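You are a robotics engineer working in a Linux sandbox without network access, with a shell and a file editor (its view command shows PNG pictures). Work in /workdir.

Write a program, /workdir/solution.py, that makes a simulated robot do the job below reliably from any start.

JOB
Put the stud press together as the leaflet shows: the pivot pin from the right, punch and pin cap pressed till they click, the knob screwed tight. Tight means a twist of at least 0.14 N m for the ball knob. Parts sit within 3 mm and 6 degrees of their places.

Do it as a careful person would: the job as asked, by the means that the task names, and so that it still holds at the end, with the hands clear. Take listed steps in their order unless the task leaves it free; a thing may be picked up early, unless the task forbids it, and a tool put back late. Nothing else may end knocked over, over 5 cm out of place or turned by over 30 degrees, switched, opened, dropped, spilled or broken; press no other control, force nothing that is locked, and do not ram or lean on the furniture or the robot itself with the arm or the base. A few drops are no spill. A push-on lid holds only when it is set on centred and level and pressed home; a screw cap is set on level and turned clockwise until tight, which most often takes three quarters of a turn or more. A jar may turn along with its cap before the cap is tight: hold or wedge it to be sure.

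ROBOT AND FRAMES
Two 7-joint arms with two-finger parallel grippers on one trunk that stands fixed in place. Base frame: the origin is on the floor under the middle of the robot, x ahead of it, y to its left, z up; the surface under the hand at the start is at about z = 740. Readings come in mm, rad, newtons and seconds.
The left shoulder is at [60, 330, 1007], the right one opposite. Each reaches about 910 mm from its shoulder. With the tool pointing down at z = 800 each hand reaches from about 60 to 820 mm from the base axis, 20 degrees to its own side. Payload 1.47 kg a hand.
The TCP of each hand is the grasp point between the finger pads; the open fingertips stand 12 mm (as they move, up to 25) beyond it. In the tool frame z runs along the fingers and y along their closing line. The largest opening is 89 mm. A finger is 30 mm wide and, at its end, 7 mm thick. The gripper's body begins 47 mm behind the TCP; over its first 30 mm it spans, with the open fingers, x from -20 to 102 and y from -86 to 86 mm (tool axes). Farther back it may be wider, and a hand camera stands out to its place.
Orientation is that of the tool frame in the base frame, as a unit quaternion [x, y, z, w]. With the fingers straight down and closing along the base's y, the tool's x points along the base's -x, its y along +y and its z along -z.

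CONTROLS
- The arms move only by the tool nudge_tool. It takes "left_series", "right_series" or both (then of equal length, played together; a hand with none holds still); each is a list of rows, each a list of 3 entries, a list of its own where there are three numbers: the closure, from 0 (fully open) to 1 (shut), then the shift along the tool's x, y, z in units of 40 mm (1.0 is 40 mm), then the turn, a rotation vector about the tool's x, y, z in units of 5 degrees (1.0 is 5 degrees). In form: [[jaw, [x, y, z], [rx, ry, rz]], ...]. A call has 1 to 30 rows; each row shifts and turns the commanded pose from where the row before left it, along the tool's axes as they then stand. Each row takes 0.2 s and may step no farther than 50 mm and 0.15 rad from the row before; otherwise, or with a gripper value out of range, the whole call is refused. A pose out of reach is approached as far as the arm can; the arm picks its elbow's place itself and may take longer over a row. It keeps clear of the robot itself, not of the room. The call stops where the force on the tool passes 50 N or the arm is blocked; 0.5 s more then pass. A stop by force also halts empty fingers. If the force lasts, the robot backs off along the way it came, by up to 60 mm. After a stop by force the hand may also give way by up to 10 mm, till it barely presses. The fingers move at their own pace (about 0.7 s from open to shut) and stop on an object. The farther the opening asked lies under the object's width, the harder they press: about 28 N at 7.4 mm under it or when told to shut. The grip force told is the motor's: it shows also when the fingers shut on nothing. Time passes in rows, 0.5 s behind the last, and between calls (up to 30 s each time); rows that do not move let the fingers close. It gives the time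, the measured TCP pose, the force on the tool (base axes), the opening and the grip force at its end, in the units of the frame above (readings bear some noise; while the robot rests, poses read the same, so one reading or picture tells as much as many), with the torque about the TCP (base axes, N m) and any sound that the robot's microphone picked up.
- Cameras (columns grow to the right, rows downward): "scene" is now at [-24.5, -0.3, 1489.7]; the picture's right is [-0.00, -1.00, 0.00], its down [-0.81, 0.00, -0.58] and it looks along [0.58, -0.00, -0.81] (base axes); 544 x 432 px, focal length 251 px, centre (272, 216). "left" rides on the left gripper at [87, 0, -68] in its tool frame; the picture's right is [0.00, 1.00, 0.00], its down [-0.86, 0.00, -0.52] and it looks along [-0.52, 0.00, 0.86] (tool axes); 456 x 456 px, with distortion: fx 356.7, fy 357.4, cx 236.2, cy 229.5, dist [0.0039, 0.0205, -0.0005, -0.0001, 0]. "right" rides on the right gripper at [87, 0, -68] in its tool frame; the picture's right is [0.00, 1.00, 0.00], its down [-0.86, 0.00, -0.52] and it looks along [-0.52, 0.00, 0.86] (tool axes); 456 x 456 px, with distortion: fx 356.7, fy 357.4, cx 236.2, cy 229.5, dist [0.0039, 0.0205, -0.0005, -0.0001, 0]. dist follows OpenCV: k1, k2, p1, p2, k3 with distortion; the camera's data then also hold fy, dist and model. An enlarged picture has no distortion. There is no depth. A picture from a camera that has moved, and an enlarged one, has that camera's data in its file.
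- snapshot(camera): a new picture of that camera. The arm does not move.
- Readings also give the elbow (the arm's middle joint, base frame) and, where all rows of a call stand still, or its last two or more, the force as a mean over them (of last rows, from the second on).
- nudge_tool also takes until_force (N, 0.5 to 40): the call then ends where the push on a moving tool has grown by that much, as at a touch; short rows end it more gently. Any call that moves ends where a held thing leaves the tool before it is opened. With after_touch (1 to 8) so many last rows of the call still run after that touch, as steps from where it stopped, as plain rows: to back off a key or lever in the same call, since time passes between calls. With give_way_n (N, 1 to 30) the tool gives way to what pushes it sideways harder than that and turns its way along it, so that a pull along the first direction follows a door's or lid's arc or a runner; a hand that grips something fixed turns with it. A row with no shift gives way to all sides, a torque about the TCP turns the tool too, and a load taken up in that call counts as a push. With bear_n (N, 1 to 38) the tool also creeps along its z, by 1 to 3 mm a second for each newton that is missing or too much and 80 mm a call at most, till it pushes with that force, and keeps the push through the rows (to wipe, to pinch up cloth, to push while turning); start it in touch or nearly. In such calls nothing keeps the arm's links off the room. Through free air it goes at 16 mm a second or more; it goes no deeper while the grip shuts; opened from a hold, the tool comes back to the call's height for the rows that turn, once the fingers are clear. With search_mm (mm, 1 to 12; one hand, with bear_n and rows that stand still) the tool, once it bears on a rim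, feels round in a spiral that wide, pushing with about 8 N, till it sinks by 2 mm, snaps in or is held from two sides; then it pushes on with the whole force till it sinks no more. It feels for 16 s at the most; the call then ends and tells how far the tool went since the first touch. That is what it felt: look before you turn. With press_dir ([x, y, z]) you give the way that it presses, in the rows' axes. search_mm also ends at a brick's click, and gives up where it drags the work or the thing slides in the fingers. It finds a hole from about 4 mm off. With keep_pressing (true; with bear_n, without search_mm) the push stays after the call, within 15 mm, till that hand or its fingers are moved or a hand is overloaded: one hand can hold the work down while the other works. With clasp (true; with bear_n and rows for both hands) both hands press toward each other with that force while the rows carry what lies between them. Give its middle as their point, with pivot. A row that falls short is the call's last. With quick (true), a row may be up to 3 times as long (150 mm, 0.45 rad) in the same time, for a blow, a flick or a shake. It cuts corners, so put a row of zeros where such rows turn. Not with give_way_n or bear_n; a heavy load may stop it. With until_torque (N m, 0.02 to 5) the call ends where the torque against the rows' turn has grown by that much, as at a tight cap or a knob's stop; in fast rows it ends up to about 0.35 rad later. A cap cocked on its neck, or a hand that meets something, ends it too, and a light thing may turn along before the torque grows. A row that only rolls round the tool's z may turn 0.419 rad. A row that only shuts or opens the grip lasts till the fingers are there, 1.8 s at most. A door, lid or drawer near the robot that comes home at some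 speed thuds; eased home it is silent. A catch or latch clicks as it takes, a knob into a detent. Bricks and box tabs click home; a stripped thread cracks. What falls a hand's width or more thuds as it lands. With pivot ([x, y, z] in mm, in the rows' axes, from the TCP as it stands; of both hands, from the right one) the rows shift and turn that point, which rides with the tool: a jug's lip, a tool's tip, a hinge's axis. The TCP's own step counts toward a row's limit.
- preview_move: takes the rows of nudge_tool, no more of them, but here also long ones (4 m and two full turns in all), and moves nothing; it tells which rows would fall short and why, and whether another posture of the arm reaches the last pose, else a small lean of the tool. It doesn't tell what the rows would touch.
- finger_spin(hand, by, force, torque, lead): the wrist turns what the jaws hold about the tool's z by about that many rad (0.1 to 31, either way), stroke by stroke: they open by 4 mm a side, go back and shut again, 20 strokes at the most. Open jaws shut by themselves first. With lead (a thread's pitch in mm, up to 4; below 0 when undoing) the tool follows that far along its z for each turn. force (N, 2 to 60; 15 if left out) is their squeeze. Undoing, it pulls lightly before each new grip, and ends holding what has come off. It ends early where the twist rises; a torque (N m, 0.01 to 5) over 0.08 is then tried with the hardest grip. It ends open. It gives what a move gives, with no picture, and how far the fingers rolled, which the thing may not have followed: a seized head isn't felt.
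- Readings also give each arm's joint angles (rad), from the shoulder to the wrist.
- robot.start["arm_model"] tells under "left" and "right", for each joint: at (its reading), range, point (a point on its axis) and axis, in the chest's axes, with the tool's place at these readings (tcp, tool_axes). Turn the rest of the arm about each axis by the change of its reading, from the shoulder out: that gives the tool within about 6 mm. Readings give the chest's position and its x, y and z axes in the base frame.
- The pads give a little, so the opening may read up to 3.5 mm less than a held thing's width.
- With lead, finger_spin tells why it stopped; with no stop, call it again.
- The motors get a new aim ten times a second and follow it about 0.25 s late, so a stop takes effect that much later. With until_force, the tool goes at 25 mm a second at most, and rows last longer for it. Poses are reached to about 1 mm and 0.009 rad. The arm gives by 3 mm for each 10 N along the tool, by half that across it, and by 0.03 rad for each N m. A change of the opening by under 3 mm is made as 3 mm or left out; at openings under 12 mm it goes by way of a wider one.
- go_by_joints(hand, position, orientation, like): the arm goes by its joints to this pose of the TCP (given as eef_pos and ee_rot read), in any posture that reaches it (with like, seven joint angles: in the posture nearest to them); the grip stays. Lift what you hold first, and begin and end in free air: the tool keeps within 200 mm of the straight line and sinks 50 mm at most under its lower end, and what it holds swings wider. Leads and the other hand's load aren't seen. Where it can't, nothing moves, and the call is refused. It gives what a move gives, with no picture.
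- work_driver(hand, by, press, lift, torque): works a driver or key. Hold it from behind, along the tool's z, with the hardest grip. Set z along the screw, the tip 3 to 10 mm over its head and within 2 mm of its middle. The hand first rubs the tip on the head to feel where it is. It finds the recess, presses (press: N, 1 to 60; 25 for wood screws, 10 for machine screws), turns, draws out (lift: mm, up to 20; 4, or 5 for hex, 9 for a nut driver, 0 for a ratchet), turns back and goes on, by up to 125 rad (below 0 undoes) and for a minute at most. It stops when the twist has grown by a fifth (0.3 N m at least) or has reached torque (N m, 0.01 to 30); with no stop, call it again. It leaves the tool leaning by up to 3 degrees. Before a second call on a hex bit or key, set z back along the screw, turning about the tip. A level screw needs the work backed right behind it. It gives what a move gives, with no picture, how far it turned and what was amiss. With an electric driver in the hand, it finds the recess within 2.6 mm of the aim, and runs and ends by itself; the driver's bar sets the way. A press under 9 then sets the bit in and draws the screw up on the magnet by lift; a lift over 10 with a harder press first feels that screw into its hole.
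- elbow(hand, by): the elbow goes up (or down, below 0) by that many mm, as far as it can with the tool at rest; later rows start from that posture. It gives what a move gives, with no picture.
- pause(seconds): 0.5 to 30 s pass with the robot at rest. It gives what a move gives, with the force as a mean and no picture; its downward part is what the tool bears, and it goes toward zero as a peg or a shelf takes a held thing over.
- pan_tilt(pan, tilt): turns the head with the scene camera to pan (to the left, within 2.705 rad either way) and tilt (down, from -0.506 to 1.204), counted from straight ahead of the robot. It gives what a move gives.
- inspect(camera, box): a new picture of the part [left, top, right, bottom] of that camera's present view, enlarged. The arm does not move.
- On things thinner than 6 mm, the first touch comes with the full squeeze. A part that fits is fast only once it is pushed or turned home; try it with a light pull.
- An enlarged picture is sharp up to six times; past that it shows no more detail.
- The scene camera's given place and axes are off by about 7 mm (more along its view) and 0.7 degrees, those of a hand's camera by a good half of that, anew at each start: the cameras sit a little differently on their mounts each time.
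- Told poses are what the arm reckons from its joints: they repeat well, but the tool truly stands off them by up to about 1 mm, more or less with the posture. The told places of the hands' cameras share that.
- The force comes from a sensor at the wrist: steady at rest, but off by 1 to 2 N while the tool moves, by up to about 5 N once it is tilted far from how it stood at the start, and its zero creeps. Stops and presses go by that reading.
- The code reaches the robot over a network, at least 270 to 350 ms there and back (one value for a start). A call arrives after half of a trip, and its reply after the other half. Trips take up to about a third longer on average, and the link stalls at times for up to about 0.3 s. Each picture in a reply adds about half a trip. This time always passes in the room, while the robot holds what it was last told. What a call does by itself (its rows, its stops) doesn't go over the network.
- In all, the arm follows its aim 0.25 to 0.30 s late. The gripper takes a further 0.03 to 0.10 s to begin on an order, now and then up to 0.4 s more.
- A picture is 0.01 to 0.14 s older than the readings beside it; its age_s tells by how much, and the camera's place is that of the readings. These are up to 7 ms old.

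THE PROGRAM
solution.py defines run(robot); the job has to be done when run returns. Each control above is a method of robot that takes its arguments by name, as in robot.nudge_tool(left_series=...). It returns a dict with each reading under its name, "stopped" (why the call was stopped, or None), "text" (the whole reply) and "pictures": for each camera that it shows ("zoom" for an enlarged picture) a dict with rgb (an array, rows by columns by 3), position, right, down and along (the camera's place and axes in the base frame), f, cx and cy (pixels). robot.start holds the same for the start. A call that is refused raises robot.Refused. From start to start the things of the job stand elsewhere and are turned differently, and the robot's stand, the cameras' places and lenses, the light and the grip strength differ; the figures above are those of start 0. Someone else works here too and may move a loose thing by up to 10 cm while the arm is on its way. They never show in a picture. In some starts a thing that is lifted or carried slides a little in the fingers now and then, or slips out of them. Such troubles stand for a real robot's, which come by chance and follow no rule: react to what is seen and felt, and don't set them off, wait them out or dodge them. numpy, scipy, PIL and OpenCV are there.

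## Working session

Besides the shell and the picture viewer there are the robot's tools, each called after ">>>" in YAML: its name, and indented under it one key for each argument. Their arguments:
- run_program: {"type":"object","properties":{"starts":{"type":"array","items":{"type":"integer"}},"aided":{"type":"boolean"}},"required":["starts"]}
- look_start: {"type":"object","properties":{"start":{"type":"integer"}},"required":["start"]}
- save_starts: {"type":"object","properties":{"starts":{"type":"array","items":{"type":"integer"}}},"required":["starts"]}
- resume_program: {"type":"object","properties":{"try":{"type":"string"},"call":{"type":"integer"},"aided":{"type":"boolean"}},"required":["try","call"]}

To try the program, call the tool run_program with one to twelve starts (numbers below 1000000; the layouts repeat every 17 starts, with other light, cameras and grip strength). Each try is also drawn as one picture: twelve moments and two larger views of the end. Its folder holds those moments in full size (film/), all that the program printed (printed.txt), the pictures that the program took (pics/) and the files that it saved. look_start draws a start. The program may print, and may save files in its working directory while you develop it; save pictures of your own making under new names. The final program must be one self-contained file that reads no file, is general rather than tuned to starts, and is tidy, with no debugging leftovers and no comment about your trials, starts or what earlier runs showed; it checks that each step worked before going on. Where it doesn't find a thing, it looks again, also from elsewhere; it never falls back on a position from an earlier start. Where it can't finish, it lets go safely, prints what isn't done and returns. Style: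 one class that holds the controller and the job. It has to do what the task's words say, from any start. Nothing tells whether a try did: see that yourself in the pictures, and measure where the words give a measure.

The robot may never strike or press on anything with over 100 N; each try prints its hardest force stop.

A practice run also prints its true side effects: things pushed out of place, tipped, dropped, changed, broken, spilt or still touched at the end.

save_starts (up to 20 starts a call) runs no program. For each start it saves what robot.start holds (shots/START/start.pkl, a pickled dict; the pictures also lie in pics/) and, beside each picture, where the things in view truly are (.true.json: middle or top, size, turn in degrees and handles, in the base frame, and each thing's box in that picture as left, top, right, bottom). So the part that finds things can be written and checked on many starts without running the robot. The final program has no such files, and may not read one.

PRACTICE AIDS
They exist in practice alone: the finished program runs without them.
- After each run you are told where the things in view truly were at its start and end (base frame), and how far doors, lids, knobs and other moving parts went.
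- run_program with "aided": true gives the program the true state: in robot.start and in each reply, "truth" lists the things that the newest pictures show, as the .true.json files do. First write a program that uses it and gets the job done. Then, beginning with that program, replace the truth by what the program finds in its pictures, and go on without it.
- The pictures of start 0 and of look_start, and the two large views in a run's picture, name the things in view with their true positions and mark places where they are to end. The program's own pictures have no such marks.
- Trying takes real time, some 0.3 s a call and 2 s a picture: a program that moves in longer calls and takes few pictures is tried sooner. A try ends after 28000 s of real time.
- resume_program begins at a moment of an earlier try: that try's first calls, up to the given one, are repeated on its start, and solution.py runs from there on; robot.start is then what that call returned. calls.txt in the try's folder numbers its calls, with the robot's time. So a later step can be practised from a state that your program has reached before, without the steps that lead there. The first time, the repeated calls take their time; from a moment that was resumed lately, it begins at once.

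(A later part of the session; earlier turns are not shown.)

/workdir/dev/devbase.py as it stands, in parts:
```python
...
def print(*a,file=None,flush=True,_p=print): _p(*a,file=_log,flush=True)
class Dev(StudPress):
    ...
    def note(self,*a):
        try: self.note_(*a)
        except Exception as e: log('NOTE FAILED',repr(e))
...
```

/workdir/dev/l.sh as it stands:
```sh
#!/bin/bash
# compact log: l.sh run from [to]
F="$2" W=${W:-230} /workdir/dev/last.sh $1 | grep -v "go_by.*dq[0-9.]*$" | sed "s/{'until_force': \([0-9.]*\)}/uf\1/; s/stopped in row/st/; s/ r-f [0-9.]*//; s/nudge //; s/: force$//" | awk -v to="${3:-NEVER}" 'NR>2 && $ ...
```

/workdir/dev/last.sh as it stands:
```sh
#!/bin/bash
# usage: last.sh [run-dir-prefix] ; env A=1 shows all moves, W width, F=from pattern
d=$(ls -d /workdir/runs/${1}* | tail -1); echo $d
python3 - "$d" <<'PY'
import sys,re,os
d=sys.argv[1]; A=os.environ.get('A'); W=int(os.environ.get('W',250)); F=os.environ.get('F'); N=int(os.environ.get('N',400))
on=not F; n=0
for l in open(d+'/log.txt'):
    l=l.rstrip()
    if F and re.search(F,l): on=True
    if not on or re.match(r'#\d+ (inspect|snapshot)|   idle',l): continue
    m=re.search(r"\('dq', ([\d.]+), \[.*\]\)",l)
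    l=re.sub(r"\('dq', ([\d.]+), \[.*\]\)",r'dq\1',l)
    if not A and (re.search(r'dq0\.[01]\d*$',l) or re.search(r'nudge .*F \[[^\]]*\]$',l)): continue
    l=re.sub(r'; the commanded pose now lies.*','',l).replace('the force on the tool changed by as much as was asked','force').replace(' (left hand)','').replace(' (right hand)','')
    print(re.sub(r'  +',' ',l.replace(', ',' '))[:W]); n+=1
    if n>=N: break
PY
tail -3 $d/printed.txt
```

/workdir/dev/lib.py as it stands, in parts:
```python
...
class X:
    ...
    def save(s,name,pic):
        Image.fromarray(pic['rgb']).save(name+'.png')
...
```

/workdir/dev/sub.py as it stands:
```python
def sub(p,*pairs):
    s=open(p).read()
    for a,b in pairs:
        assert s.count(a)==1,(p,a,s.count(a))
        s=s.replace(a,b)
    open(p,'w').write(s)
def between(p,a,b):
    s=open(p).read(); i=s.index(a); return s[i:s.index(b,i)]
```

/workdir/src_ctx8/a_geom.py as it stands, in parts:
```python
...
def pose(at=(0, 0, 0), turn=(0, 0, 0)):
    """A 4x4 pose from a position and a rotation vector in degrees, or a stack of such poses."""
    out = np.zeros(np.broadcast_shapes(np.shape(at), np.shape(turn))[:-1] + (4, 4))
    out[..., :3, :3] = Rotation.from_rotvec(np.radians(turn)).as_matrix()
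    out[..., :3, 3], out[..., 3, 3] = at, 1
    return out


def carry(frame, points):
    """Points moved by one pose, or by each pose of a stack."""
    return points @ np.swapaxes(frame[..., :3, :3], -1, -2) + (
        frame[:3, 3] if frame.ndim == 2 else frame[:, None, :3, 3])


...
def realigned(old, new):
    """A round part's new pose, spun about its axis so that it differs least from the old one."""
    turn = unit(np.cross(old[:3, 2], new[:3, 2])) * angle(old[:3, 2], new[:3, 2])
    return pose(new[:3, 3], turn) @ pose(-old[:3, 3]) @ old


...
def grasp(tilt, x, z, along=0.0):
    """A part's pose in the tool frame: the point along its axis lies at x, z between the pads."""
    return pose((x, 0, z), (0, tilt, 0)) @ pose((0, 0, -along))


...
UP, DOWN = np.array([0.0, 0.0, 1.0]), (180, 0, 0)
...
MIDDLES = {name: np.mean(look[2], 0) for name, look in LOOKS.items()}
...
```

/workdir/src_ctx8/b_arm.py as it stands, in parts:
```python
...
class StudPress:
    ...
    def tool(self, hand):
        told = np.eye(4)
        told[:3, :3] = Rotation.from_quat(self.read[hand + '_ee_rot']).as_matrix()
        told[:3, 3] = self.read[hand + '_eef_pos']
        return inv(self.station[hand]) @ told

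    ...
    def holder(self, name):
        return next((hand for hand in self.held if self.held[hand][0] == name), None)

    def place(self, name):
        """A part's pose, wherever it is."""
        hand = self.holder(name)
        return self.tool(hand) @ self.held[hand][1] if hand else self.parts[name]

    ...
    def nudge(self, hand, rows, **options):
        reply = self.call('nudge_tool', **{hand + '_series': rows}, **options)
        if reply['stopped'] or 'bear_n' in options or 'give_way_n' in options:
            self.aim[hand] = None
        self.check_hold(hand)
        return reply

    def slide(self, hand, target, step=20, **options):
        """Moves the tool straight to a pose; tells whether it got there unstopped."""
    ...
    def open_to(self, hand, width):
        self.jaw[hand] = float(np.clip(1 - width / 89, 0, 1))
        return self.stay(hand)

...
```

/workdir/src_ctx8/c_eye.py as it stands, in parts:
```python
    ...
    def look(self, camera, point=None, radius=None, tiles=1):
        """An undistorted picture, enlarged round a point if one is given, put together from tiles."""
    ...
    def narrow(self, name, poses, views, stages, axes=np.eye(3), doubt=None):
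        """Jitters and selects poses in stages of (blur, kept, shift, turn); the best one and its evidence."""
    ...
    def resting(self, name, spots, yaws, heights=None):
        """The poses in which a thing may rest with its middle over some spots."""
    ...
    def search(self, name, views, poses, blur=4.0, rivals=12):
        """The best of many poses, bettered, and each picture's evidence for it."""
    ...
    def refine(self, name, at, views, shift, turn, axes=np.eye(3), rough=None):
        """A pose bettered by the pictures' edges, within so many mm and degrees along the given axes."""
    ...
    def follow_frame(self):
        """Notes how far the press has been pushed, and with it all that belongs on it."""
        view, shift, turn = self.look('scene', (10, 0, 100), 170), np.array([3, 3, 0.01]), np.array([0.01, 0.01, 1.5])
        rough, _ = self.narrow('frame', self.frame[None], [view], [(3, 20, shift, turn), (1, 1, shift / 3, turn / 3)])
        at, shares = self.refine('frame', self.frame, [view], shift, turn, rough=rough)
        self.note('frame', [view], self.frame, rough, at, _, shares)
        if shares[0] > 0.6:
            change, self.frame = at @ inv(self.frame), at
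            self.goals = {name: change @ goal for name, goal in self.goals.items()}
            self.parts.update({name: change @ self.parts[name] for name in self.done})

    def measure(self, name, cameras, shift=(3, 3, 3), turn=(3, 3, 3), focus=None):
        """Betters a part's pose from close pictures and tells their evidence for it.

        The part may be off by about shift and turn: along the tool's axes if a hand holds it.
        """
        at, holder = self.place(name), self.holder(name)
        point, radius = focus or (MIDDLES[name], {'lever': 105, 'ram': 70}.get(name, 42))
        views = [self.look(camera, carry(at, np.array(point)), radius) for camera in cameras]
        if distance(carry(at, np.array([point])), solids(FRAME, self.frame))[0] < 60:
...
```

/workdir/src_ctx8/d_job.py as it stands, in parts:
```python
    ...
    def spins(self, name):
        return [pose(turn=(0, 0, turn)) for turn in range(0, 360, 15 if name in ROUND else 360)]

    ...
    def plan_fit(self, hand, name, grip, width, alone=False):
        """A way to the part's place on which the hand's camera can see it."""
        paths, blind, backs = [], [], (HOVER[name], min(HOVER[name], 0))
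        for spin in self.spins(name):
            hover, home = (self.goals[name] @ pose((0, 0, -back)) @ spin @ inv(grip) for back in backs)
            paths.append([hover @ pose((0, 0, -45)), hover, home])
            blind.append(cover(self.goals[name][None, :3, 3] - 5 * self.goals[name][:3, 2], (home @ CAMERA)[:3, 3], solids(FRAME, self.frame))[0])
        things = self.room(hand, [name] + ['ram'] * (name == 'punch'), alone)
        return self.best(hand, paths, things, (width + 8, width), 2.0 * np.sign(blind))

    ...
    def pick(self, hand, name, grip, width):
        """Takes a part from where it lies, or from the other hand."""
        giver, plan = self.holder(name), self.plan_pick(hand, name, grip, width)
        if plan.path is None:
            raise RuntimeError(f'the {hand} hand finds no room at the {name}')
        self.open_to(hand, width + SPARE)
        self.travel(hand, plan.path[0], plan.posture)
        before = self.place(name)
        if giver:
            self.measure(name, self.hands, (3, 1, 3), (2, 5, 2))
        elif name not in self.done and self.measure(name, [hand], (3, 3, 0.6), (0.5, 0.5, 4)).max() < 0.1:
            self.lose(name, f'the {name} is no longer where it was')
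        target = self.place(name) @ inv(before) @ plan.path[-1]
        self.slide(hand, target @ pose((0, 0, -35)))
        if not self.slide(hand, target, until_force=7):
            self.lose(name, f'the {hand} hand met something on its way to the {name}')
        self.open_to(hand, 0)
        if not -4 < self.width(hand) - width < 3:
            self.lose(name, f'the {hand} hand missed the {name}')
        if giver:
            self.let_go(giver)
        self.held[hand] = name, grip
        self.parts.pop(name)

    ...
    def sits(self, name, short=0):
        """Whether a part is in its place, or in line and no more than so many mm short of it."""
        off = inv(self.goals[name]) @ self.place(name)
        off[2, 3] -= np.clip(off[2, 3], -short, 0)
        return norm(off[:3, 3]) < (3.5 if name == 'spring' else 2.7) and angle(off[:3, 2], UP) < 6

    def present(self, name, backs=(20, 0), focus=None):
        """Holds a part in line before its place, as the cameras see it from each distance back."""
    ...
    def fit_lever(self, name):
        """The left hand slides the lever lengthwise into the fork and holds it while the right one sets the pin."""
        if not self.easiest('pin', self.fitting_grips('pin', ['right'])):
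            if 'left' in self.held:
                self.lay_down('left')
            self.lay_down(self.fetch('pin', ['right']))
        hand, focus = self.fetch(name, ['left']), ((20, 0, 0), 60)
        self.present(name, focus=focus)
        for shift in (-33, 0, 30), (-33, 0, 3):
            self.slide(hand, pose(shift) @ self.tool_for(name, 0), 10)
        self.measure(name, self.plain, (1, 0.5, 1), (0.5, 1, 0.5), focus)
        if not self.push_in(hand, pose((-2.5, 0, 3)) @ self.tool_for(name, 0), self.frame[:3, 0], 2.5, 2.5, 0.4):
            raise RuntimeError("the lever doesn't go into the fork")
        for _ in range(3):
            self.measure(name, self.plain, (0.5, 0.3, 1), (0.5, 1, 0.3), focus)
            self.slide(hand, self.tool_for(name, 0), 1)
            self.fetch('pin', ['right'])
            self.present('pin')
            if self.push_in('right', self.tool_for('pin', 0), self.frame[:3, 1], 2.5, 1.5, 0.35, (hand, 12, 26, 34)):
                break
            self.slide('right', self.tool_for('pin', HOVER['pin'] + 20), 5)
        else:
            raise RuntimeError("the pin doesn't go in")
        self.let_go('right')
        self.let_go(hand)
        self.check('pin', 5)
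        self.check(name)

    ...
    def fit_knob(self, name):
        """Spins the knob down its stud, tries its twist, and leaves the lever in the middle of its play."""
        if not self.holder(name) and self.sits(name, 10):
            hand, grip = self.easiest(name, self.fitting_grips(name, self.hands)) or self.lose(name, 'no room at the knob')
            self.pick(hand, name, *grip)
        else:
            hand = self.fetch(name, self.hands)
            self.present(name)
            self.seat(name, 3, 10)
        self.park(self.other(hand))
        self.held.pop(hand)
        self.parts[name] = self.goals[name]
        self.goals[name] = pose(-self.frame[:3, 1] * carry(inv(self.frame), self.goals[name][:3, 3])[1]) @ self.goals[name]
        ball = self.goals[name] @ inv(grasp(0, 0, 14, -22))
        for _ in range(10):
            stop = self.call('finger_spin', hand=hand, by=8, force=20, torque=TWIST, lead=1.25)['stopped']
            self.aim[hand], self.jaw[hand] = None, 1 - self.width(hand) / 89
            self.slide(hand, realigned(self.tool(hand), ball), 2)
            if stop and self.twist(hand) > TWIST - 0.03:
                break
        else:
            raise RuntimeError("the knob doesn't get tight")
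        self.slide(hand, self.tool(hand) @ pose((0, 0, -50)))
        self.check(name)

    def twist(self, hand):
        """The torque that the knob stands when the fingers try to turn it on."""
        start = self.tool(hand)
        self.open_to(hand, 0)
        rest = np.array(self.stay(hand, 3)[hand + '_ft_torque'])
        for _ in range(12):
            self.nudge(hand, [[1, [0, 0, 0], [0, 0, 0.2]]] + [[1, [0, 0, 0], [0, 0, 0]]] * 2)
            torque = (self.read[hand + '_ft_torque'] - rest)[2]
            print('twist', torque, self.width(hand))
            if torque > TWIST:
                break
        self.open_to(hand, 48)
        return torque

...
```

View /workdir/runs/041_start48/film.png

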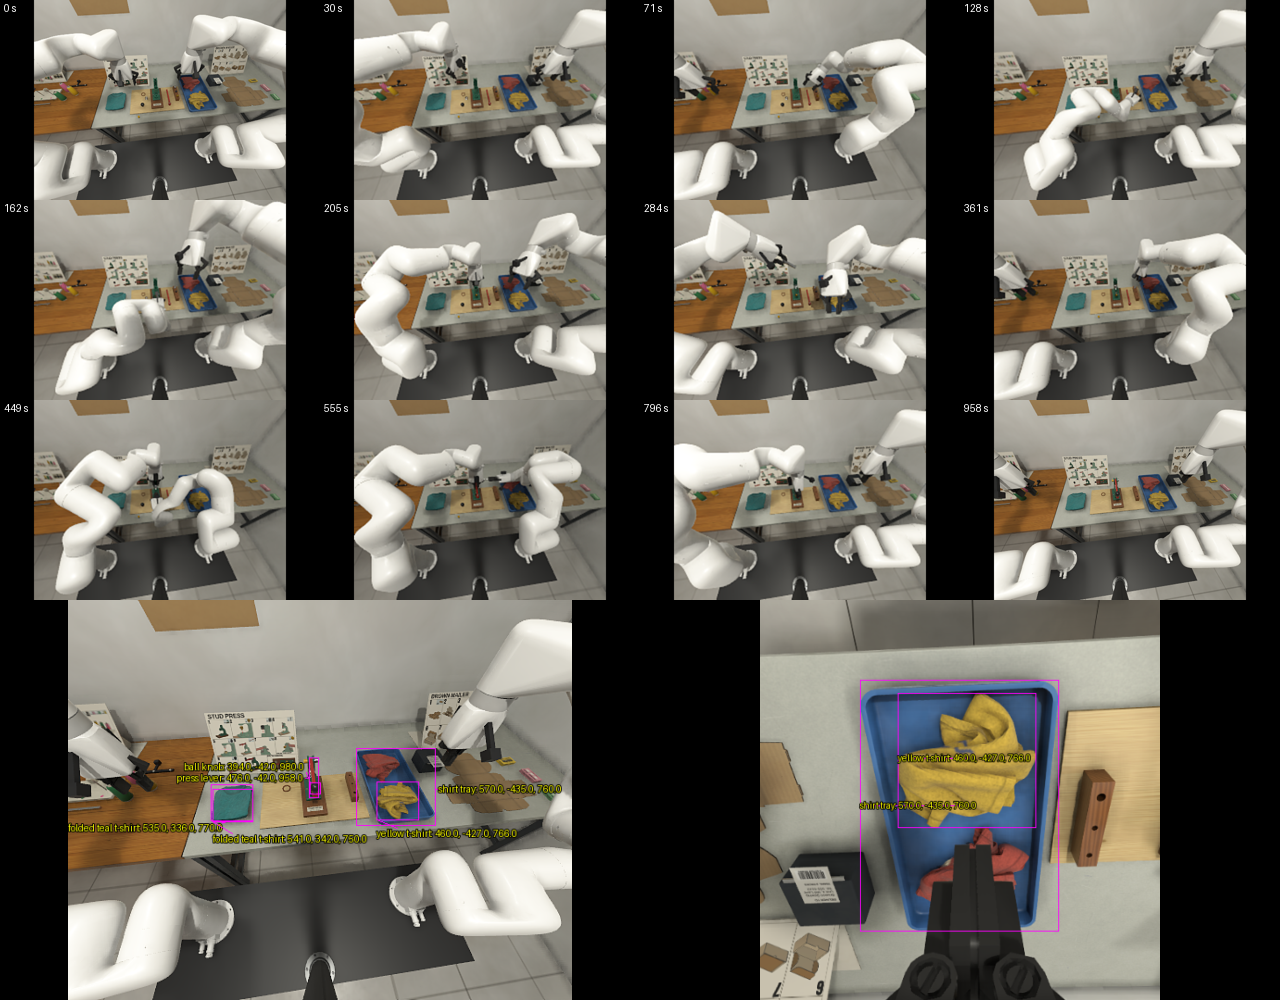

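```bash
cd /workdir && A=1 W=210 dev/l.sh 041_start47 "#475 " "CHECKPOINT knob" | grep -v "^#[0-9]* t[0-9]* go_by" | cut -c1-210 | head -36; echo; W=200 dev/l.sh 041_start56 "CHECKPOINT lever" "CHECKPOINT cap" | cut -c1-200 | head -14; echo; A=1 W=200 dev/l.sh 041_start48 "#422 " "CHECKPOINT knob" | cut -c1-200 | head -30
```

```text
/workdir/runs/041_start47
#475 t911 finge l [-126.4 -4.2 253.9] w 48.6 F [0.6 0.4 -0.2] {'by': 8 'force': 20 'torque': 0.2 'lead': 1.25} fingers rolled: 7.994 | strokes: 5
#476 t913 l [-127.1 -1.6 248.3] w 48.6 F [0.8 0.3 -0.1]
#477 t943 finge l [-126.2 -1.7 248.6] w 48.3 F [0.9 0.2 0.1] {'by': 8 'force': 20 'torque': 0.2 'lead': 1.25} fingers rolled: 7.994 | strokes: 4
#478 t945 l [-127.5 -1.9 248.7] w 48.3 F [0.9 0.2 0.2]
#479 t983 finge l [-127.3 -2.6 249.8] w 48.3 F [0.7 0.3 0.0] {'by': 8 'force': 20 'torque': 0.2 'lead': 1.25} fingers rolled: 7.994 | strokes: 4
#480 t985 l [-127.8 -2.6 248.4] w 48.3 F [0.9 0.4 -0.1]
#481 t1015 finge l [-127.7 -2.4 249.7] w 48.3 F [0.7 0.3 0.1] {'by': 8 'force': 20 'torque': 0.2 'lead': 1.25} fingers rolled: 7.994 | strokes: 4
#482 t1016 l [-127.0 -2.1 248.7] w 48.3 F [0.7 0.3 0.2]
#483 t1052 finge l [-126.1 -0.7 248.9] w 48.3 F [0.6 0.3 -0.1] {'by': 8 'force': 20 'torque': 0.2 'lead': 1.25} fingers rolled: 5.637 | strokes: 4 | stopped: the twist at the wrist rose to the torque asked for
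#484 t1053 l [-127.4 -1.7 247.8] w 48.3 F [0.9 0.4 0.0]
#485 t1054 l [-127.0 -1.6 247.8] w 33.4 F [1.9 0.5 0.0]
#486 t1056 l [-127.1 -1.6 247.8] w 33.4 F [1.9 0.5 0.0]
#487 t1057 l [-127.1 -0.8 248.0] w 33.4 F [1.0 2.1 0.3]
twist 0.22 33.4
#488 t1059 l [-127.4 -1.9 248.0] w 47.9 F [0.8 0.4 -0.1]
#489 t1060 l [-127.1 -1.3 298.4] w 47.9 F [0.9 0.3 -0.2]
 M56 knob srl at [-128.7 0.8 212.5] ax [-0.02 0.011 -1.0] d [-0.8 2.4 0.2] 1.3 ev [0.1 -0.0 0.49] sh [0.82 0.0 0.86] ('true' [-128.0 1.0 231.0] 1)
 M57 frame s at [-0.1 -0.8 -0.0] ax [-0.0 0.0 1.0] d [0.0 -0.1 -0.0] 0.0 ev [0.29] sh [0.92] ('true' [10.0 -1.0 108.0] 0)
 M58 knob srl at [-127.8 1.1 211.6] ax [0.03 -0.006 -1.0] d [-1.0 3.1 -0.7] 1.8 ev [0.2 0.63 -0.0] sh [0.97 0.99 0.0] ('true' [-128.0 1.0 231.0] 1)
At the knob: the knob isn't in its place.
#500 t1077 r [-87.1 -72.8 333.7] w 12.2 F [-1.1 -0.1 -0.9] uf12
#501 t1079 l [-124.8 462.1 420.0] w 47.9 F [0.9 0.5 -0.3] uf12
 M59 frame s at [-0.1 -0.8 -0.0] ax [-0.0 0.0 1.0] d [0.0 0.0 -0.0] 0.0 ev [0.3] sh [0.92] ('true' [10.0 -1.0 108.0] 0)
#504 t1087 r [-125.7 -382.3 373.9] w 46.0 F [-0.1 0.3 -0.5]
 M60 knob r at [-127.3 1.2 211.6] ax [0.032 -0.003 -0.999] d [0.5 0.0 0.0] 0.2 ev [0.58] sh [0.81] ('true' [-128.0 1.0 231.0] 1)
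#507 t1093 r [-129.1 1.4 282.0] w 46.0 F [-0.1 0.2 -0.7]
#508 t1095 r [-128.4 1.6 246.8] w 46.0 F [-0.2 0.1 -0.6] uf7
#509 t1097 r [-128.3 1.6 247.1] w 33.4 F [-0.1 0.1 -0.3]
#510 t1098 r [-124.9 -0.4 298.6] w 34.6 F [6.6 -0.1 -9.0]
#512 t1101 r [-132.9 -0.3 288.0] w 34.6 F [-11.6 -1.0 4.3]
 M61 lever srl at [37.9 -3.1 204.1] ax [0.011 -0.008 -1.0] d [0.2 0.2 0.1] 0.2 ev [0.0 -0.04 -0.04] sh [0.36 0.64 0.19] ('true' [-58.0 -1.0 229.0] 12)
 M62 knob srl at [-133.3 -0.7 249.9] ax [-0.076 -0.042 -0.996] d [0.7 0.8 -2.7] 4.7 ev [0.07 0.4 0.29] sh [0.69 0.76 0.63] ('true' [-132.0 0.0 269.0] 13)
#522 t1115 r [-133.4 -2.7 268.9] w 33.8 F [-7.9 0.7 0.5]
 M63 knob srl at [-132.9 -1.9 231.9] ax [-0.035 -0.012 -0.999] d [-0.5 -0.3 0.5] 2.1 ev [0.07 0.48 0.26] sh [0.74 0.68 0.67] ('true' [-132.0 -2.0 251.0] 7)
#526 t1119 r [-133.8 -2.7 267.7] w 33.8 F [-9.5 -0.1 0.4]

/workdir/runs/041_start56
CHECKPOINT lever 374 1047 cpu 157 MB 654
 M40 frame s at [-0.6 -2.1 -0.0] ax [-0.0 -0.0 1.0] d [-0.0 0.4 -0.0] 0.0 ev [0.28] sh [0.92] ('true' [10.0 -2.0 108.0] 0)
 M41 cap l at [-13.6 154.1 -0.0] ax [0.001 -0.002 -1.0] d [-0.8 0.2 -0.0] 0.1 ev [0.6] sh [0.94] ('true' [-13.0 154.0 7.0] 0)
#385 t695 l [-14.1 154.0 31.3] w 30.4 F [-0.2 0.1 0.2] uf7
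At the cap: the left hand missed the cap.
#388 t700 l [-14.9 154.0 76.0] w 12.0 F [-0.2 0.4 -0.1] uf12
#389 t702 r [-175.6 -483.6 419.3] w 31.6 F [-0.2 -0.2 0.5] uf12
 M42 frame s at [-0.6 -2.1 -0.0] ax [-0.0 -0.0 1.0] d [-0.0 -0.0 -0.0] 0.0 ev [0.29] sh [0.92] ('true' [10.0 -2.0 108.0] 0)
 M43 cap at [0.0 0.0 0.0] ax [0.0 0.0 1.0] d [0.0 0.0 0.0] 0.0 ev [0.0] sh ('true' [63.0 198.0 7.0] 0)
 M44 cap sllrr at [64.0 198.5 0.3] ax [0.081 0.017 -0.997] d [0.0 0.0 0.0] 0.0 ev [0.44 0.45 0.51 -0.0 -0.0] sh ('true' [63.0 198.0 7.0] 0)
 M45 cap l at [62.9 198.0 -0.0] ax [0.002 -0.003 -1.0] d [-0.6 -0.2 -0.0] 0.2 ev [0.59] sh [0.92] ('true' [63.0 198.0 7.0] 0)
#431 t773 l [62.7 197.9 31.1] w 30.0 F [-0.2 0.2 0.3] uf7
 M46 cap srl at [34.6 48.0 204.8] ax [0.014 -1.0 0.002] d [-1.2 -1.4 -0.1] 0.2 ev [0.0 0.42 0.3] sh [0.0 0.72 0.6] ('true' [34.0 55.0 204.0] 90)

/workdir/runs/041_start48
#422 t796 finge l [-127.9 -1.5 256.4] w 48.5 F [-0.2 -0.0 0.0] {'by': 8 'force': 20 'torque': 0.2 'lead': 1.25} fingers rolled: 7.994 | strokes: 4
#423 t798 l [-126.5 -2.6 248.5] w 48.5 F [-0.3 -0.2 0.1]
#424 t828 finge l [-127.9 -2.7 249.3] w 48.5 F [-0.2 -0.1 0.1] {'by': 8 'force': 20 'torque': 0.2 'lead': 1.25} fingers rolled: 7.994 | strokes: 4
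#425 t830 l [-126.7 -3.1 248.5] w 48.5 F [0.0 -0.1 0.0]
#426 t869 finge l [-127.2 -0.0 251.6] w 48.5 F [0.1 -0.2 -0.1] {'by': 8 'force': 20 'torque': 0.2 'lead': 1.25} fingers rolled: 7.994 | strokes: 4
#427 t870 l [-126.7 -3.5 247.3] w 48.5 F [-0.1 -0.1 0.0]
#428 t900 finge l [-127.3 -1.2 249.8] w 48.5 F [-0.1 -0.0 0.2] {'by': 8 'force': 20 'torque': 0.2 'lead': 1.25} fingers rolled: 7.994 | strokes: 4
#429 t901 l [-126.1 -3.3 248.6] w 48.5 F [-0.2 -0.1 -0.1]
#430 t937 finge l [-127.6 0.4 251.1] w 48.8 F [0.0 0.0 0.0] {'by': 8 'force': 20 'torque': 0.2 'lead': 1.25} fingers rolled: 5.428 | strokes: 4 | stopped: the twist at the wrist rose to the torque ask
#431 t939 l [-126.2 -3.1 247.8] w 48.8 F [-0.4 -0.1 0.0]
#432 t940 l [-127.6 -3.4 247.9] w 32.9 F [-3.7 0.9 1.3]
#433 t942 l [-127.6 -3.5 247.9] w 32.9 F [-3.6 0.7 1.1]
#434 t943 l [-127.4 -3.7 248.1] w 32.9 F [-4.5 1.3 1.2]
twist 0.13999999999999999 32.9
#435 t945 l [-127.4 -3.7 248.1] w 32.9 F [-4.5 1.5 1.0]
twist 0.15 32.9
#436 t946 l [-127.5 -3.1 247.9] w 32.9 F [-4.4 1.7 1.2]
twist 0.13999999999999999 32.9
#437 t948 l [-127.4 -3.2 248.1] w 32.9 F [-4.7 1.7 1.4]
twist 0.19999999999999998 32.9
#438 t949 l [-127.1 -2.9 248.3] w 33.3 F [-5.6 2.7 1.6]
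twist 0.43000000000000005 33.3
#439 t951 l [-127.1 -3.0 248.4] w 47.7 F [-0.2 -0.1 0.1]
#440 t952 l [-126.2 -2.8 298.2] w 47.7 F [0.0 -0.1 -0.1]
 M51 knob srl at [-125.3 -2.0 211.1] ax [0.022 -0.015 -1.0] d [0.4 1.7 -1.0] 1.5 ev [0.09 -0.0 0.56] sh [0.9 0.0 0.91] ('true' [-126.0 -2.0 231.0] 1)
```

```bash
cd /workdir && A=1 W=170 dev/l.sh 041_start58 "CHECKPOINT punch" "CHECKPOINT lever" | grep -v "^#[0-9]* t[0-9]* go_by" | awk '/uf2.5|M[0-9]/' | cut -c1-175 | sed 's/ t[0-9]* / /; s/ w [0-9.]* / /' | head -64
```

```text
 M30 frame s at [0.4 -4.5 -0.0] ax [-0.0 0.0 1.0] d [0.0 -0.0 -0.0] 0.0 ev [0.33] sh [0.95] ('true' [10.0 -4.0 108.0] 0)
 M31 lever l at [89.7 -115.3 9.9] ax [-0.001 -0.001 -1.0] d [-0.3 -0.4 0.0] 0.1 ev [0.51] sh [0.88] ('true' [7.0 -115.0 16.0] 0)
 M32 lever srl at [38.8 -5.4 253.8] ax [-0.003 0.008 -1.0] d [0.3 -1.4 -0.4] 0.4 ev [0.06 0.22 0.19] sh [0.71 0.68 0.89] ('true' [-45.0 -7.0 260.0] 0)
 M33 lever srl at [37.6 -4.4 234.8] ax [-0.001 -0.007 -1.0] d [-0.4 -0.2 0.1] 0.4 ev [0.14 0.2 0.2] sh [0.8 0.96 0.92] ('true' [-45.0 -6.0 241.0] 0)
 M34 lever srl at [5.7 -3.3 208.0] ax [-0.0 0.004 -1.0] d [0.5 0.3 0.4] 0.1 ev [0.09 0.19 0.2] sh [0.7 0.9 0.87] ('true' [-78.0 -5.0 214.0] 0)
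#304 l [-62.7 -3.8 224.8] F [-0.6 0.2 -1.8] uf2.5 st 7
#306 l [-38.0 -4.1 225.6] F [-0.6 0.5 -1.5] uf2.5
 M35 lever srl at [37.1 -3.7 207.8] ax [-0.003 -0.004 -1.0] d [-0.4 -0.1 -0.7] 0.3 ev [0.12 0.07 0.13] sh [0.77 0.88 0.87] ('true' [-46.0 -6.0 214.0] 0)
 M36 pin r at [89.7 -194.5 41.2] ax [-0.001 0.004 -1.0] d [-0.3 0.6 0.0] 0.2 ev [0.37] sh [0.91] ('true' [90.0 -195.0 28.0] 180)
 M37 pin srl at [39.4 -81.5 205.3] ax [-0.034 0.999 -0.022] d [-0.6 2.3 0.1] 1.5 ev [-0.01 0.33 -0.0] sh [0.39 0.65 0.38] ('true' [37.0 -71.0 201.0] 93)
 M38 pin srl at [39.5 -63.9 204.9] ax [-0.034 0.999 -0.013] d [-0.1 0.0 -0.2] 0.9 ev [-0.01 0.38 0.01] sh [0.3 0.74 0.42] ('true' [38.0 -53.0 201.0] 92)
#329 r [40.4 -84.2 203.5] F [1.4 -2.2 -1.6] uf2.5 st 8
#331 r [39.7 -84.0 204.0] F [1.4 -1.7 -0.5] uf2.5 st 3
#333 r [40.4 -84.2 203.0] F [1.6 -2.2 -1.6] uf2.5 st 4
#335 r [40.7 -82.3 204.9] F [1.8 -1.6 -0.7] uf2.5 st 5
#337 r [40.1 -84.0 204.0] F [1.3 -1.9 -1.7] uf2.5 st 3
#339 r [40.9 -84.0 203.7] F [1.6 -2.0 -1.5] uf2.5 st 3
#341 r [41.1 -81.7 205.5] F [2.3 -0.9 -0.9] uf2.5 st 4
#343 r [39.4 -84.0 203.0] F [1.4 -1.9 -1.4] uf2.5 st 3
#345 r [41.2 -84.0 203.9] F [1.5 -2.2 -1.8] uf2.5 st 3
#347 r [40.9 -82.1 205.6] F [2.2 -0.7 -1.0] uf2.5 st 4
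#349 r [40.1 -84.1 202.5] F [1.5 -1.8 -1.5] uf2.5 st 3
#351 r [41.4 -82.2 205.0] F [1.4 -1.5 -1.0] uf2.5 st 4
#353 r [40.2 -83.0 204.4] F [2.0 -1.3 -0.4] uf2.5 st 3
#355 r [40.2 -84.2 203.1] F [1.7 -1.6 -1.6] uf2.5 st 3
#357 r [40.9 -74.1 206.0] F [1.6 -2.1 -0.8] uf2.5 st 9
#360 r [41.0 -74.0 205.0] F [1.9 -2.3 -0.8] uf2.5 st 4
#363 r [40.5 -74.1 205.2] F [1.9 -1.8 -0.8] uf2.5 st 4
#366 r [40.7 -74.0 205.3] F [2.1 -1.9 -1.1] uf2.5 st 4
#369 r [40.4 -74.0 205.3] F [1.3 -2.3 -0.9] uf2.5 st 4
#372 r [41.5 -74.5 205.3] F [0.9 -1.2 -1.4] uf2.5 st 3
#375 r [41.0 -74.0 205.3] F [1.7 -2.0 -1.2] uf2.5 st 5
#378 r [40.0 -74.1 204.3] F [2.3 -2.2 -0.3] uf2.5 st 4
#381 r [40.3 -73.8 205.3] F [2.1 -1.5 -1.7] uf2.5 st 4
#384 r [39.9 -74.1 205.2] F [1.7 -2.2 -1.1] uf2.5 st 4
#387 r [40.3 -74.1 206.1] F [1.6 -1.9 -1.2] uf2.5 st 4
#390 r [40.9 -73.7 205.2] F [0.8 -2.0 -1.4] uf2.5 st 4
#393 r [41.2 -74.7 206.0] F [1.3 -2.3 -1.1] uf2.5 st 3
#396 r [41.9 -74.8 204.5] F [1.9 -2.0 -1.3] uf2.5 st 3
#399 r [40.4 -74.0 205.2] F [1.3 -1.9 -1.4] uf2.5 st 5
#402 r [40.3 -73.9 204.4] F [1.3 -2.0 -1.2] uf2.5 st 4
#405 r [40.6 -64.9 205.5] F [2.1 -2.3 -1.1] uf2.5 st 11
#408 r [40.6 -66.1 205.6] F [2.1 -1.2 -0.8] uf2.5 st 3
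#411 r [40.2 -64.8 205.1] F [2.0 -1.9 -0.2] uf2.5 st 4
#414 r [40.2 -64.6 205.5] F [1.2 -2.3 -0.5] uf2.5 st 4
#417 r [40.8 -64.6 205.3] F [1.5 -2.7 -0.7] uf2.5 st 4
#420 r [40.0 -61.5 205.1] F [1.3 -1.4 -0.3] uf2.5 st 6
#423 r [39.9 -54.6 205.2] F [2.1 -1.6 -0.1] uf2.5 st 8
#425 r [40.2 -53.1 205.2] F [3.6 0.2 -0.4] uf2.5 st 5
#427 r [39.8 -57.1 205.0] F [2.2 -1.0 0.4] uf2.5 st 3
#429 r [40.0 -47.4 205.2] F [2.3 -1.7 -0.3] uf2.5 st 9
 M39 pin srl at [38.3 -21.8 204.8] ax [-0.016 1.0 -0.001] d [-0.2 -3.7 -0.1] 0.5 ev [-0.01 0.28 0.31] sh [0.49 0.94 0.69] ('true' [38.0 -8.0 205.0] 90)
 M40 lever srl at [38.2 -3.2 204.9] ax [0.016 0.006 -1.0] d [-0.0 0.5 -1.3] 1.0 ev [0.19 0.12 0.42] sh [0.85 0.85 0.82] ('true' [-46.0 -5.0 209.0] 1)
```

```bash
cd /workdir && grep -h "pin srl" runs/04[01]*/log.txt runs/039*/log.txt | sed 's/r-f [0-9.]* //' | cut -c1-190; python3 -c "
from PIL import Image
import numpy as np
Image.fromarray(np.vstack([np.array(Image.open('runs/041_start58/M%d_pin.jpg'%i)) for i in (37,38)])).save('/tmp/a.png')"
```

```text
  M48 pin srl at [35.2, -81.6, 204.7] ax [0.004, 1.0, 0.002] d [-1.3, 0.1, -0.4] 0.6 ev [-0.01, 0.45, -0.0] sh [0.66, 0.82, 0.5] ('true', [35.0, -69.0, 203.0], 90)
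  M49 pin srl at [36.4, -61.7, 204.7] ax [-0.005, 1.0, -0.0] d [-0.1, -0.3, -0.1] 0.1 ev [0.0, 0.39, 0.04] sh [0.0, 0.84, 0.66] ('true', [36.0, -48.0, 204.0], 90)
  M50 pin srl at [36.3, -15.8, 205.2] ax [0.006, 1.0, 0.009] d [-0.2, 0.1, 0.4] 0.7 ev [-0.0, 0.24, 0.13] sh [0.37, 0.96, 0.44] ('true', [36.0, -2.0, 205.0], 90)
  M57 pin srl at [36.6, -16.9, 205.1] ax [-0.0, 1.0, -0.008] d [0.2, -1.1, 0.1] 0.5 ev [0.18, 0.28, 0.03] sh [0.84, 0.95, 0.9] ('true', [37.0, -3.0, 205.0], 90)
  M39 pin srl at [37.8, -83.5, 204.1] ax [0.006, 1.0, 0.003] d [0.2, -1.8, -0.2] 0.7 ev [0.06, 0.46, -0.0] sh [0.95, 0.78, 0.25] ('true', [38.0, -70.0, 203.0], 90)
  M40 pin srl at [36.9, -61.9, 204.4] ax [-0.003, 1.0, 0.003] d [0.1, 0.1, -0.4] 0.1 ev [0.0, 0.43, 0.05] sh [0.0, 0.81, 0.68] ('true', [37.0, -48.0, 204.0], 90)
  M41 pin srl at [36.8, -16.1, 205.2] ax [0.003, 1.0, 0.017] d [-0.1, -0.3, 0.4] 1.1 ev [-0.01, 0.26, 0.17] sh [0.48, 0.96, 0.59] ('true', [37.0, -3.0, 205.0], 90)
  M49 pin srl at [36.6, -16.5, 205.1] ax [-0.004, 1.0, 0.003] d [-0.1, -0.7, 0.2] 0.2 ev [0.16, 0.22, 0.0] sh [0.86, 0.9, 0.0] ('true', [37.0, -3.0, 205.0], 90)
  M37 pin srl at [37.0, -80.4, 205.1] ax [-0.011, 1.0, 0.001] d [-1.5, 0.4, 0.4] 0.5 ev [0.02, 0.43, -0.0] sh [0.45, 0.76, 0.0] ('true', [39.0, -68.0, 204.0], 90)
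  M38 pin srl at [38.4, -60.5, 205.2] ax [-0.001, 1.0, 0.0] d [0.1, 0.0, 0.1] 0.1 ev [0.0, 0.46, -0.0] sh [0.0, 0.8, 0.0] ('true', [41.0, -48.0, 205.0], 90)
  M39 pin srl at [37.6, -14.6, 205.2] ax [-0.001, 1.0, 0.008] d [-0.1, -0.1, 0.4] 0.4 ev [0.0, 0.22, -0.0] sh [0.0, 0.88, 0.0] ('true', [38.0, -1.0, 205.0], 90)
  M46 pin srl at [38.4, -14.8, 205.0] ax [-0.001, 1.0, -0.001] d [0.4, -0.8, 0.1] 0.1 ev [0.13, 0.31, 0.03] sh [0.91, 0.91, 0.86] ('true', [39.0, -1.0, 205.0], 90)
  M37 pin srl at [37.0, -81.8, 204.1] ax [0.004, 1.0, 0.008] d [-0.8, -0.5, -0.9] 0.8 ev [-0.01, 0.54, -0.0] sh [0.64, 0.75, 0.65] ('true', [37.0, -69.0, 203.0], 91)
  M38 pin srl at [38.1, -61.6, 204.4] ax [-0.013, 1.0, -0.012] d [-0.2, -0.6, -0.1] 0.8 ev [0.0, 0.47, 0.11] sh [0.0, 0.71, 0.68] ('true', [38.0, -48.0, 204.0], 91)
  M39 pin srl at [37.4, -14.9, 205.3] ax [-0.003, 1.0, 0.02] d [-0.1, 0.3, 0.5] 1.2 ev [-0.0, 0.24, 0.17] sh [0.33, 0.87, 0.64] ('true', [37.0, -2.0, 205.0], 90)
  M46 pin srl at [37.5, -15.6, 205.1] ax [0.003, 1.0, -0.003] d [0.1, -0.7, 0.2] 0.7 ev [0.16, 0.34, 0.03] sh [0.81, 0.88, 0.76] ('true', [38.0, -2.0, 205.0], 90)
  M35 pin srl at [38.4, -84.4, 205.5] ax [-0.004, 1.0, 0.007] d [0.1, -2.2, 0.4] 0.4 ev [0.05, 0.48, -0.0] sh [0.72, 0.8, 0.2] ('true', [39.0, -71.0, 205.0], 90)
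  M36 pin srl at [38.5, -61.1, 205.5] ax [-0.008, 1.0, -0.002] d [0.1, 0.2, 0.4] 0.1 ev [-0.01, 0.43, 0.06] sh [0.05, 0.82, 0.65] ('true', [38.0, -48.0, 205.0], 91)
  M37 pin srl at [38.0, -15.9, 205.1] ax [0.006, 1.0, 0.012] d [0.3, 0.0, 0.2] 1.2 ev [0.0, 0.23, 0.19] sh [0.35, 0.93, 0.57] ('true', [38.0, -2.0, 205.0], 90)
  M45 pin srl at [37.7, -17.0, 205.1] ax [-0.012, 1.0, -0.004] d [-0.1, -1.0, 0.2] 0.3 ev [0.12, 0.29, 0.01] sh [0.9, 0.94, 0.7] ('true', [38.0, -3.0, 205.0], 90)
  M35 pin srl at [38.3, -82.8, 204.8] ax [-0.025, 1.0, -0.0] d [-0.5, -0.6, 0.1] 0.6 ev [0.04, 0.47, -0.0] sh [0.59, 0.8, 0.0] ('true', [40.0, -70.0, 204.0], 90)
  M36 pin srl at [37.9, -62.0, 205.6] ax [-0.02, 1.0, 0.002] d [-0.3, -0.2, 1.1] 0.2 ev [0.01, 0.5, -0.0] sh [0.3, 0.79, 0.0] ('true', [40.0, -50.0, 205.0], 90)
  M37 pin srl at [37.4, -16.1, 205.1] ax [-0.021, 1.0, 0.011] d [-0.3, -0.2, 0.3] 0.7 ev [0.0, 0.17, -0.0] sh [0.0, 0.9, 0.0] ('true', [38.0, -3.0, 205.0], 90)
  M44 pin srl at [37.5, -16.5, 204.6] ax [-0.018, 1.0, 0.008] d [-0.7, -0.7, -0.2] 0.5 ev [0.14, 0.19, 0.0] sh [0.77, 0.89, 0.0] ('true', [38.0, -3.0, 205.0], 90)
  M36 pin srl at [39.0, -83.2, 204.7] ax [-0.034, 0.999, 0.005] d [-0.2, -0.9, 0.2] 1.0 ev [0.12, 0.53, -0.0] sh [0.49, 0.73, 0.0] ('true', [40.0, -70.0, 204.0], 90)
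  M37 pin srl at [37.5, -61.9, 204.8] ax [-0.017, 1.0, 0.006] d [-0.0, 0.4, -0.6] 0.0 ev [0.06, 0.53, -0.0] sh [0.6, 0.76, 0.0] ('true', [39.0, -49.0, 204.0], 90)
  M38 pin srl at [36.7, -17.1, 205.3] ax [-0.029, 1.0, 0.011] d [-0.9, -0.7, 0.5] 0.9 ev [0.0, 0.21, -0.0] sh [0.0, 0.9, 0.0] ('true', [37.0, -5.0, 205.0], 90)
  M49 pin srl at [36.8, -16.5, 205.0] ax [-0.022, 1.0, -0.001] d [-0.7, -0.5, 0.1] 0.2 ev [0.12, 0.3, 0.01] sh [0.71, 0.87, 0.36] ('true', [37.0, -3.0, 205.0], 90)
  M37 pin srl at [39.4, -81.5, 205.3] ax [-0.034, 0.999, -0.022] d [-0.6, 2.3, 0.1] 1.5 ev [-0.01, 0.33, -0.0] sh [0.39, 0.65, 0.38] ('true', [37.0, -71.0, 201.0], 93)
  M38 pin srl at [39.5, -63.9, 204.9] ax [-0.034, 0.999, -0.013] d [-0.1, 0.0, -0.2] 0.9 ev [-0.01, 0.38, 0.01] sh [0.3, 0.74, 0.42] ('true', [38.0, -53.0, 201.0], 92)
  M39 pin srl at [38.3, -21.8, 204.8] ax [-0.016, 1.0, -0.001] d [-0.2, -3.7, -0.1] 0.5 ev [-0.01, 0.28, 0.31] sh [0.49, 0.94, 0.69] ('true', [38.0, -8.0, 205.0], 90)
  M46 pin srl at [37.7, -18.7, 205.1] ax [-0.019, 1.0, -0.004] d [-0.4, -0.9, 0.2] 0.4 ev [0.15, 0.3, 0.01] sh [0.81, 0.96, 0.75] ('true', [38.0, -5.0, 205.0], 90)
  M35 pin srl at [39.6, -83.2, 204.8] ax [-0.008, 1.0, 0.005] d [0.2, -1.5, -0.4] 0.6 ev [0.09, 0.46, -0.0] sh [1.0, 0.79, 0.1] ('true', [40.0, -70.0, 204.0], 90)
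  M36 pin srl at [38.6, -62.1, 205.2] ax [-0.019, 1.0, 0.003] d [-0.2, -0.4, -0.1] 0.2 ev [-0.0, 0.43, 0.04] sh [0.1, 0.77, 0.68] ('true', [39.0, -49.0, 205.0], 90)
  M37 pin srl at [38.0, -16.3, 205.2] ax [-0.009, 1.0, 0.017] d [0.1, -0.2, 0.5] 1.0 ev [-0.02, 0.22, 0.19] sh [0.52, 0.94, 0.63] ('true', [38.0, -3.0, 205.0], 90)
  M43 pin srl at [38.6, -84.6, 204.1] ax [-0.013, 1.0, 0.006] d [-0.4, -2.1, -0.2] 0.5 ev [0.14, 0.41, -0.0] sh [0.84, 0.82, 0.6] ('true', [39.0, -71.0, 204.0], 90)
  M44 pin srl at [38.2, -62.9, 204.7] ax [-0.016, 1.0, -0.004] d [0.1, -0.1, -0.4] 0.1 ev [-0.0, 0.38, 0.09] sh [0.83, 0.79, 0.76] ('true', [38.0, -49.0, 204.0], 91)
  M45 pin srl at [37.6, -16.8, 205.7] ax [-0.009, 1.0, 0.011] d [-0.1, 0.0, 0.9] 0.7 ev [0.0, 0.24, 0.15] sh [0.85, 0.97, 0.65] ('true', [38.0, -3.0, 205.0], 90)
  M52 pin srl at [37.9, -17.1, 204.8] ax [-0.02, 1.0, -0.003] d [0.1, -0.5, -0.1] 0.2 ev [0.13, 0.29, 0.03] sh [0.9, 0.97, 0.76] ('true', [38.0, -4.0, 205.0], 90)
  M35 pin srl at [38.0, -83.8, 205.5] ax [-0.0, 1.0, 0.012] d [-0.2, -2.4, 0.6] 0.8 ev [0.04, 0.47, -0.0] sh [0.74, 0.84, 0.3] ('true', [38.0, -70.0, 205.0], 90)
  M36 pin srl at [38.3, -60.8, 205.1] ax [-0.01, 1.0, -0.0] d [-0.1, 0.2, 0.1] 0.2 ev [-0.01, 0.39, 0.08] sh [0.1, 0.77, 0.67] ('true', [38.0, -47.0, 204.0], 90)
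```

View /tmp/a.png

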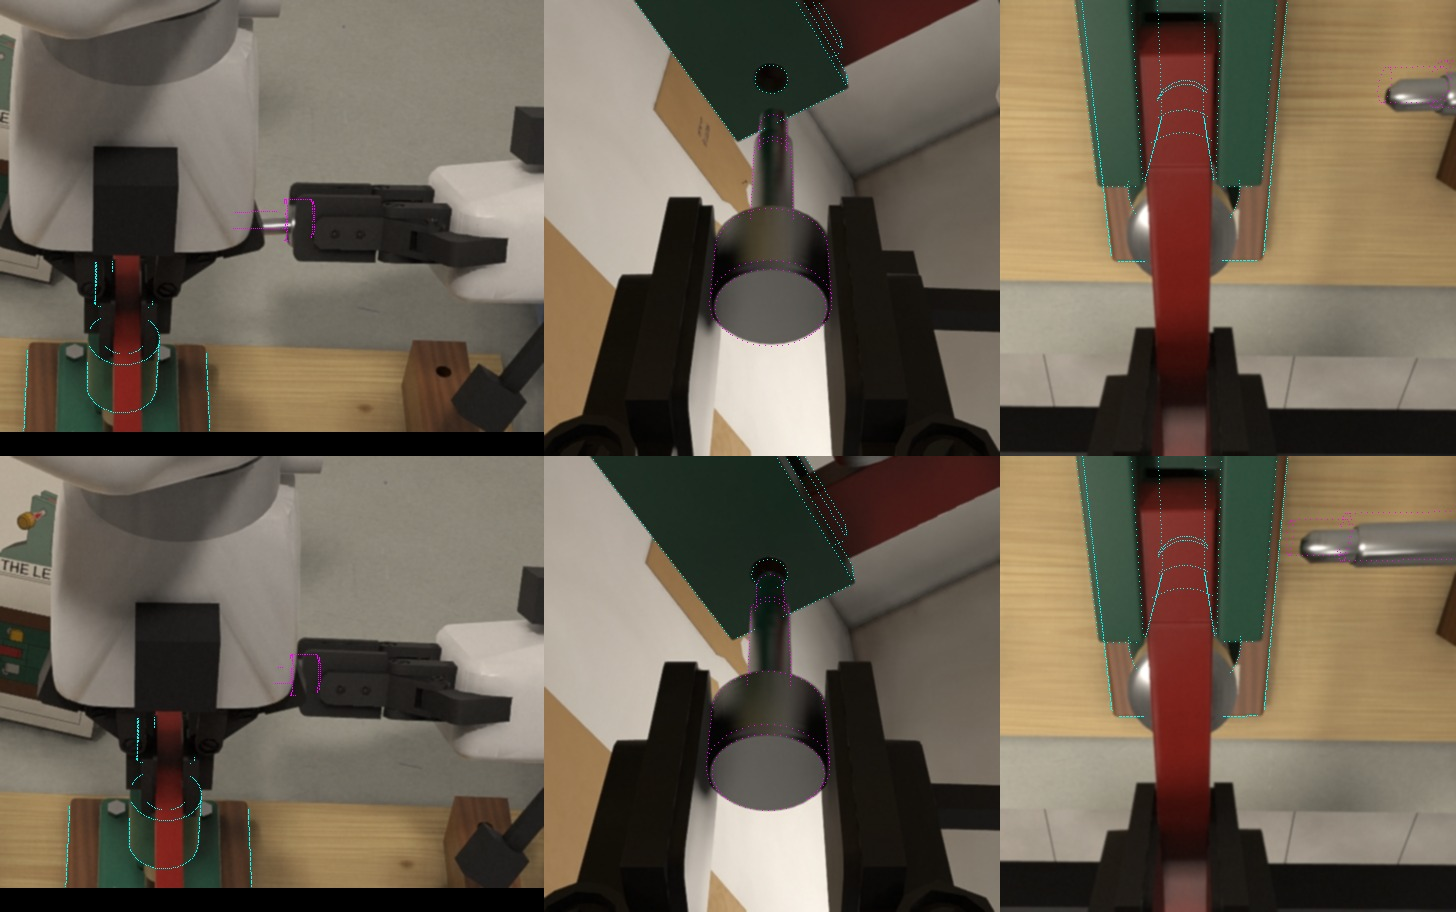

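```bash
cd /workdir && cat > /tmp/ed.py <<'E'
exec(open('/workdir/dev/sub.py').read())
sub('/workdir/src/d_job.py',
("""            self.present('pin')
""","""            self.present('pin', (4, 0))
"""),
("""        for spin in self.spins(name):
            hover, home""","""        for spin in self.spins(name)[::12 if name == 'knob' else 1]:  # jaws across the lever can centre it
            hover, home"""),
("""        off[2, 3] -= np.clip(off[2, 3], -short, 0)
""","""        off[2, 3] -= np.clip(off[2, 3], -short, 0)
        if name == 'knob':  # it goes along with the lever's side play
            off[1, 3] /= 3
"""),
("""        if not self.holder(name) and self.sits(name, 10):
""","""        if not self.holder(name) and norm((self.place(name) - self.goals[name])[:3, 3]) < 40:
"""),
("""        ball = self.goals[name] @ inv(grasp(0, 0, 14, -22))
""","""        ball = realigned(self.tool(hand), self.goals[name] @ inv(grasp(0, 0, 14, -22)))
"""),
("""            self.slide(hand, realigned(self.tool(hand), ball), 2)
""","""            self.slide(hand, ball, 2)
"""),
("""        start = self.tool(hand)
        self.open_to(hand, 0)
        rest""","""        self.open_to(hand, 0)
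        rest"""),
("""        for _ in range(12):
            self.nudge(hand, [[1, [0, 0, 0], [0, 0, 0.2]]]""","""        for _ in range(24):
            self.nudge(hand, [[1, [0, 0, 0], [0, 0, 0.1]]]"""),
)
sub('/workdir/src/c_eye.py',
(between('/workdir/src/c_eye.py',"        view, shift, turn = self.look('scene', (10, 0, 100), 170)","    def measure("),
"""        shift, turn = np.array([3, 3, 0.01]), np.array([0.01, 0.01, 1.5])
        rough, stages = self.frame, [(3, 20, shift, turn), (1, 1, shift / 3, turn / 3)]
        for wide in False, True:
            if wide:
                spots = np.mgrid[-150:150:6, -150:150:6].reshape(2, -1).T
                poses = self.resting('frame', spots, np.arange(-40, 41, 4), heights=MIDDLES['frame'][2])
                rough = self.search('frame', [self.look('scene', (10, 0, 100), 330)], poses, 5, 3)[0]
                rough = pose((*rough[:2, 3], 0), UP * np.degrees(np.arctan2(rough[1, 0], rough[0, 0])))
            view = self.look('scene', carry(rough, np.array([10, 0, 100])), 170)
            closer, _ = self.narrow('frame', rough[None], [view], stages)
            at, shares = self.refine('frame', rough, [view], shift, turn, rough=closer)
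            self.note('frame', [view], self.frame, closer, at, _, shares)
            if shares[0] > 0.7:
                change, self.frame = at @ inv(self.frame), at
                self.goals = {name: change @ goal for name, goal in self.goals.items()}
                self.parts.update({name: change @ self.parts[name] for name in self.done})
                return

"""))
E
python3 /tmp/ed.py; grep -h " frame s at" runs/04[01]*/log.txt runs/039*/log.txt | sed 's/.* sh \[\([0-9.]*\)\].*/\1/' | sort -n | head -8 | tr '\n' ' '; grep -n "heights=119" src/*.py; python3 -c "
import numpy as np; print(np.mean([(0, 0, 140), (20, 0, 36), (40, 10, 180)],0))"
```

```text
0.9 0.9 0.9 0.9 0.9 0.9 0.9 0.9 src/c_eye.py:329:        poses = self.resting('press', spots, np.arange(-32, 33, 4), heights=119)
[ 20.           3.33333333 118.66666667]
```

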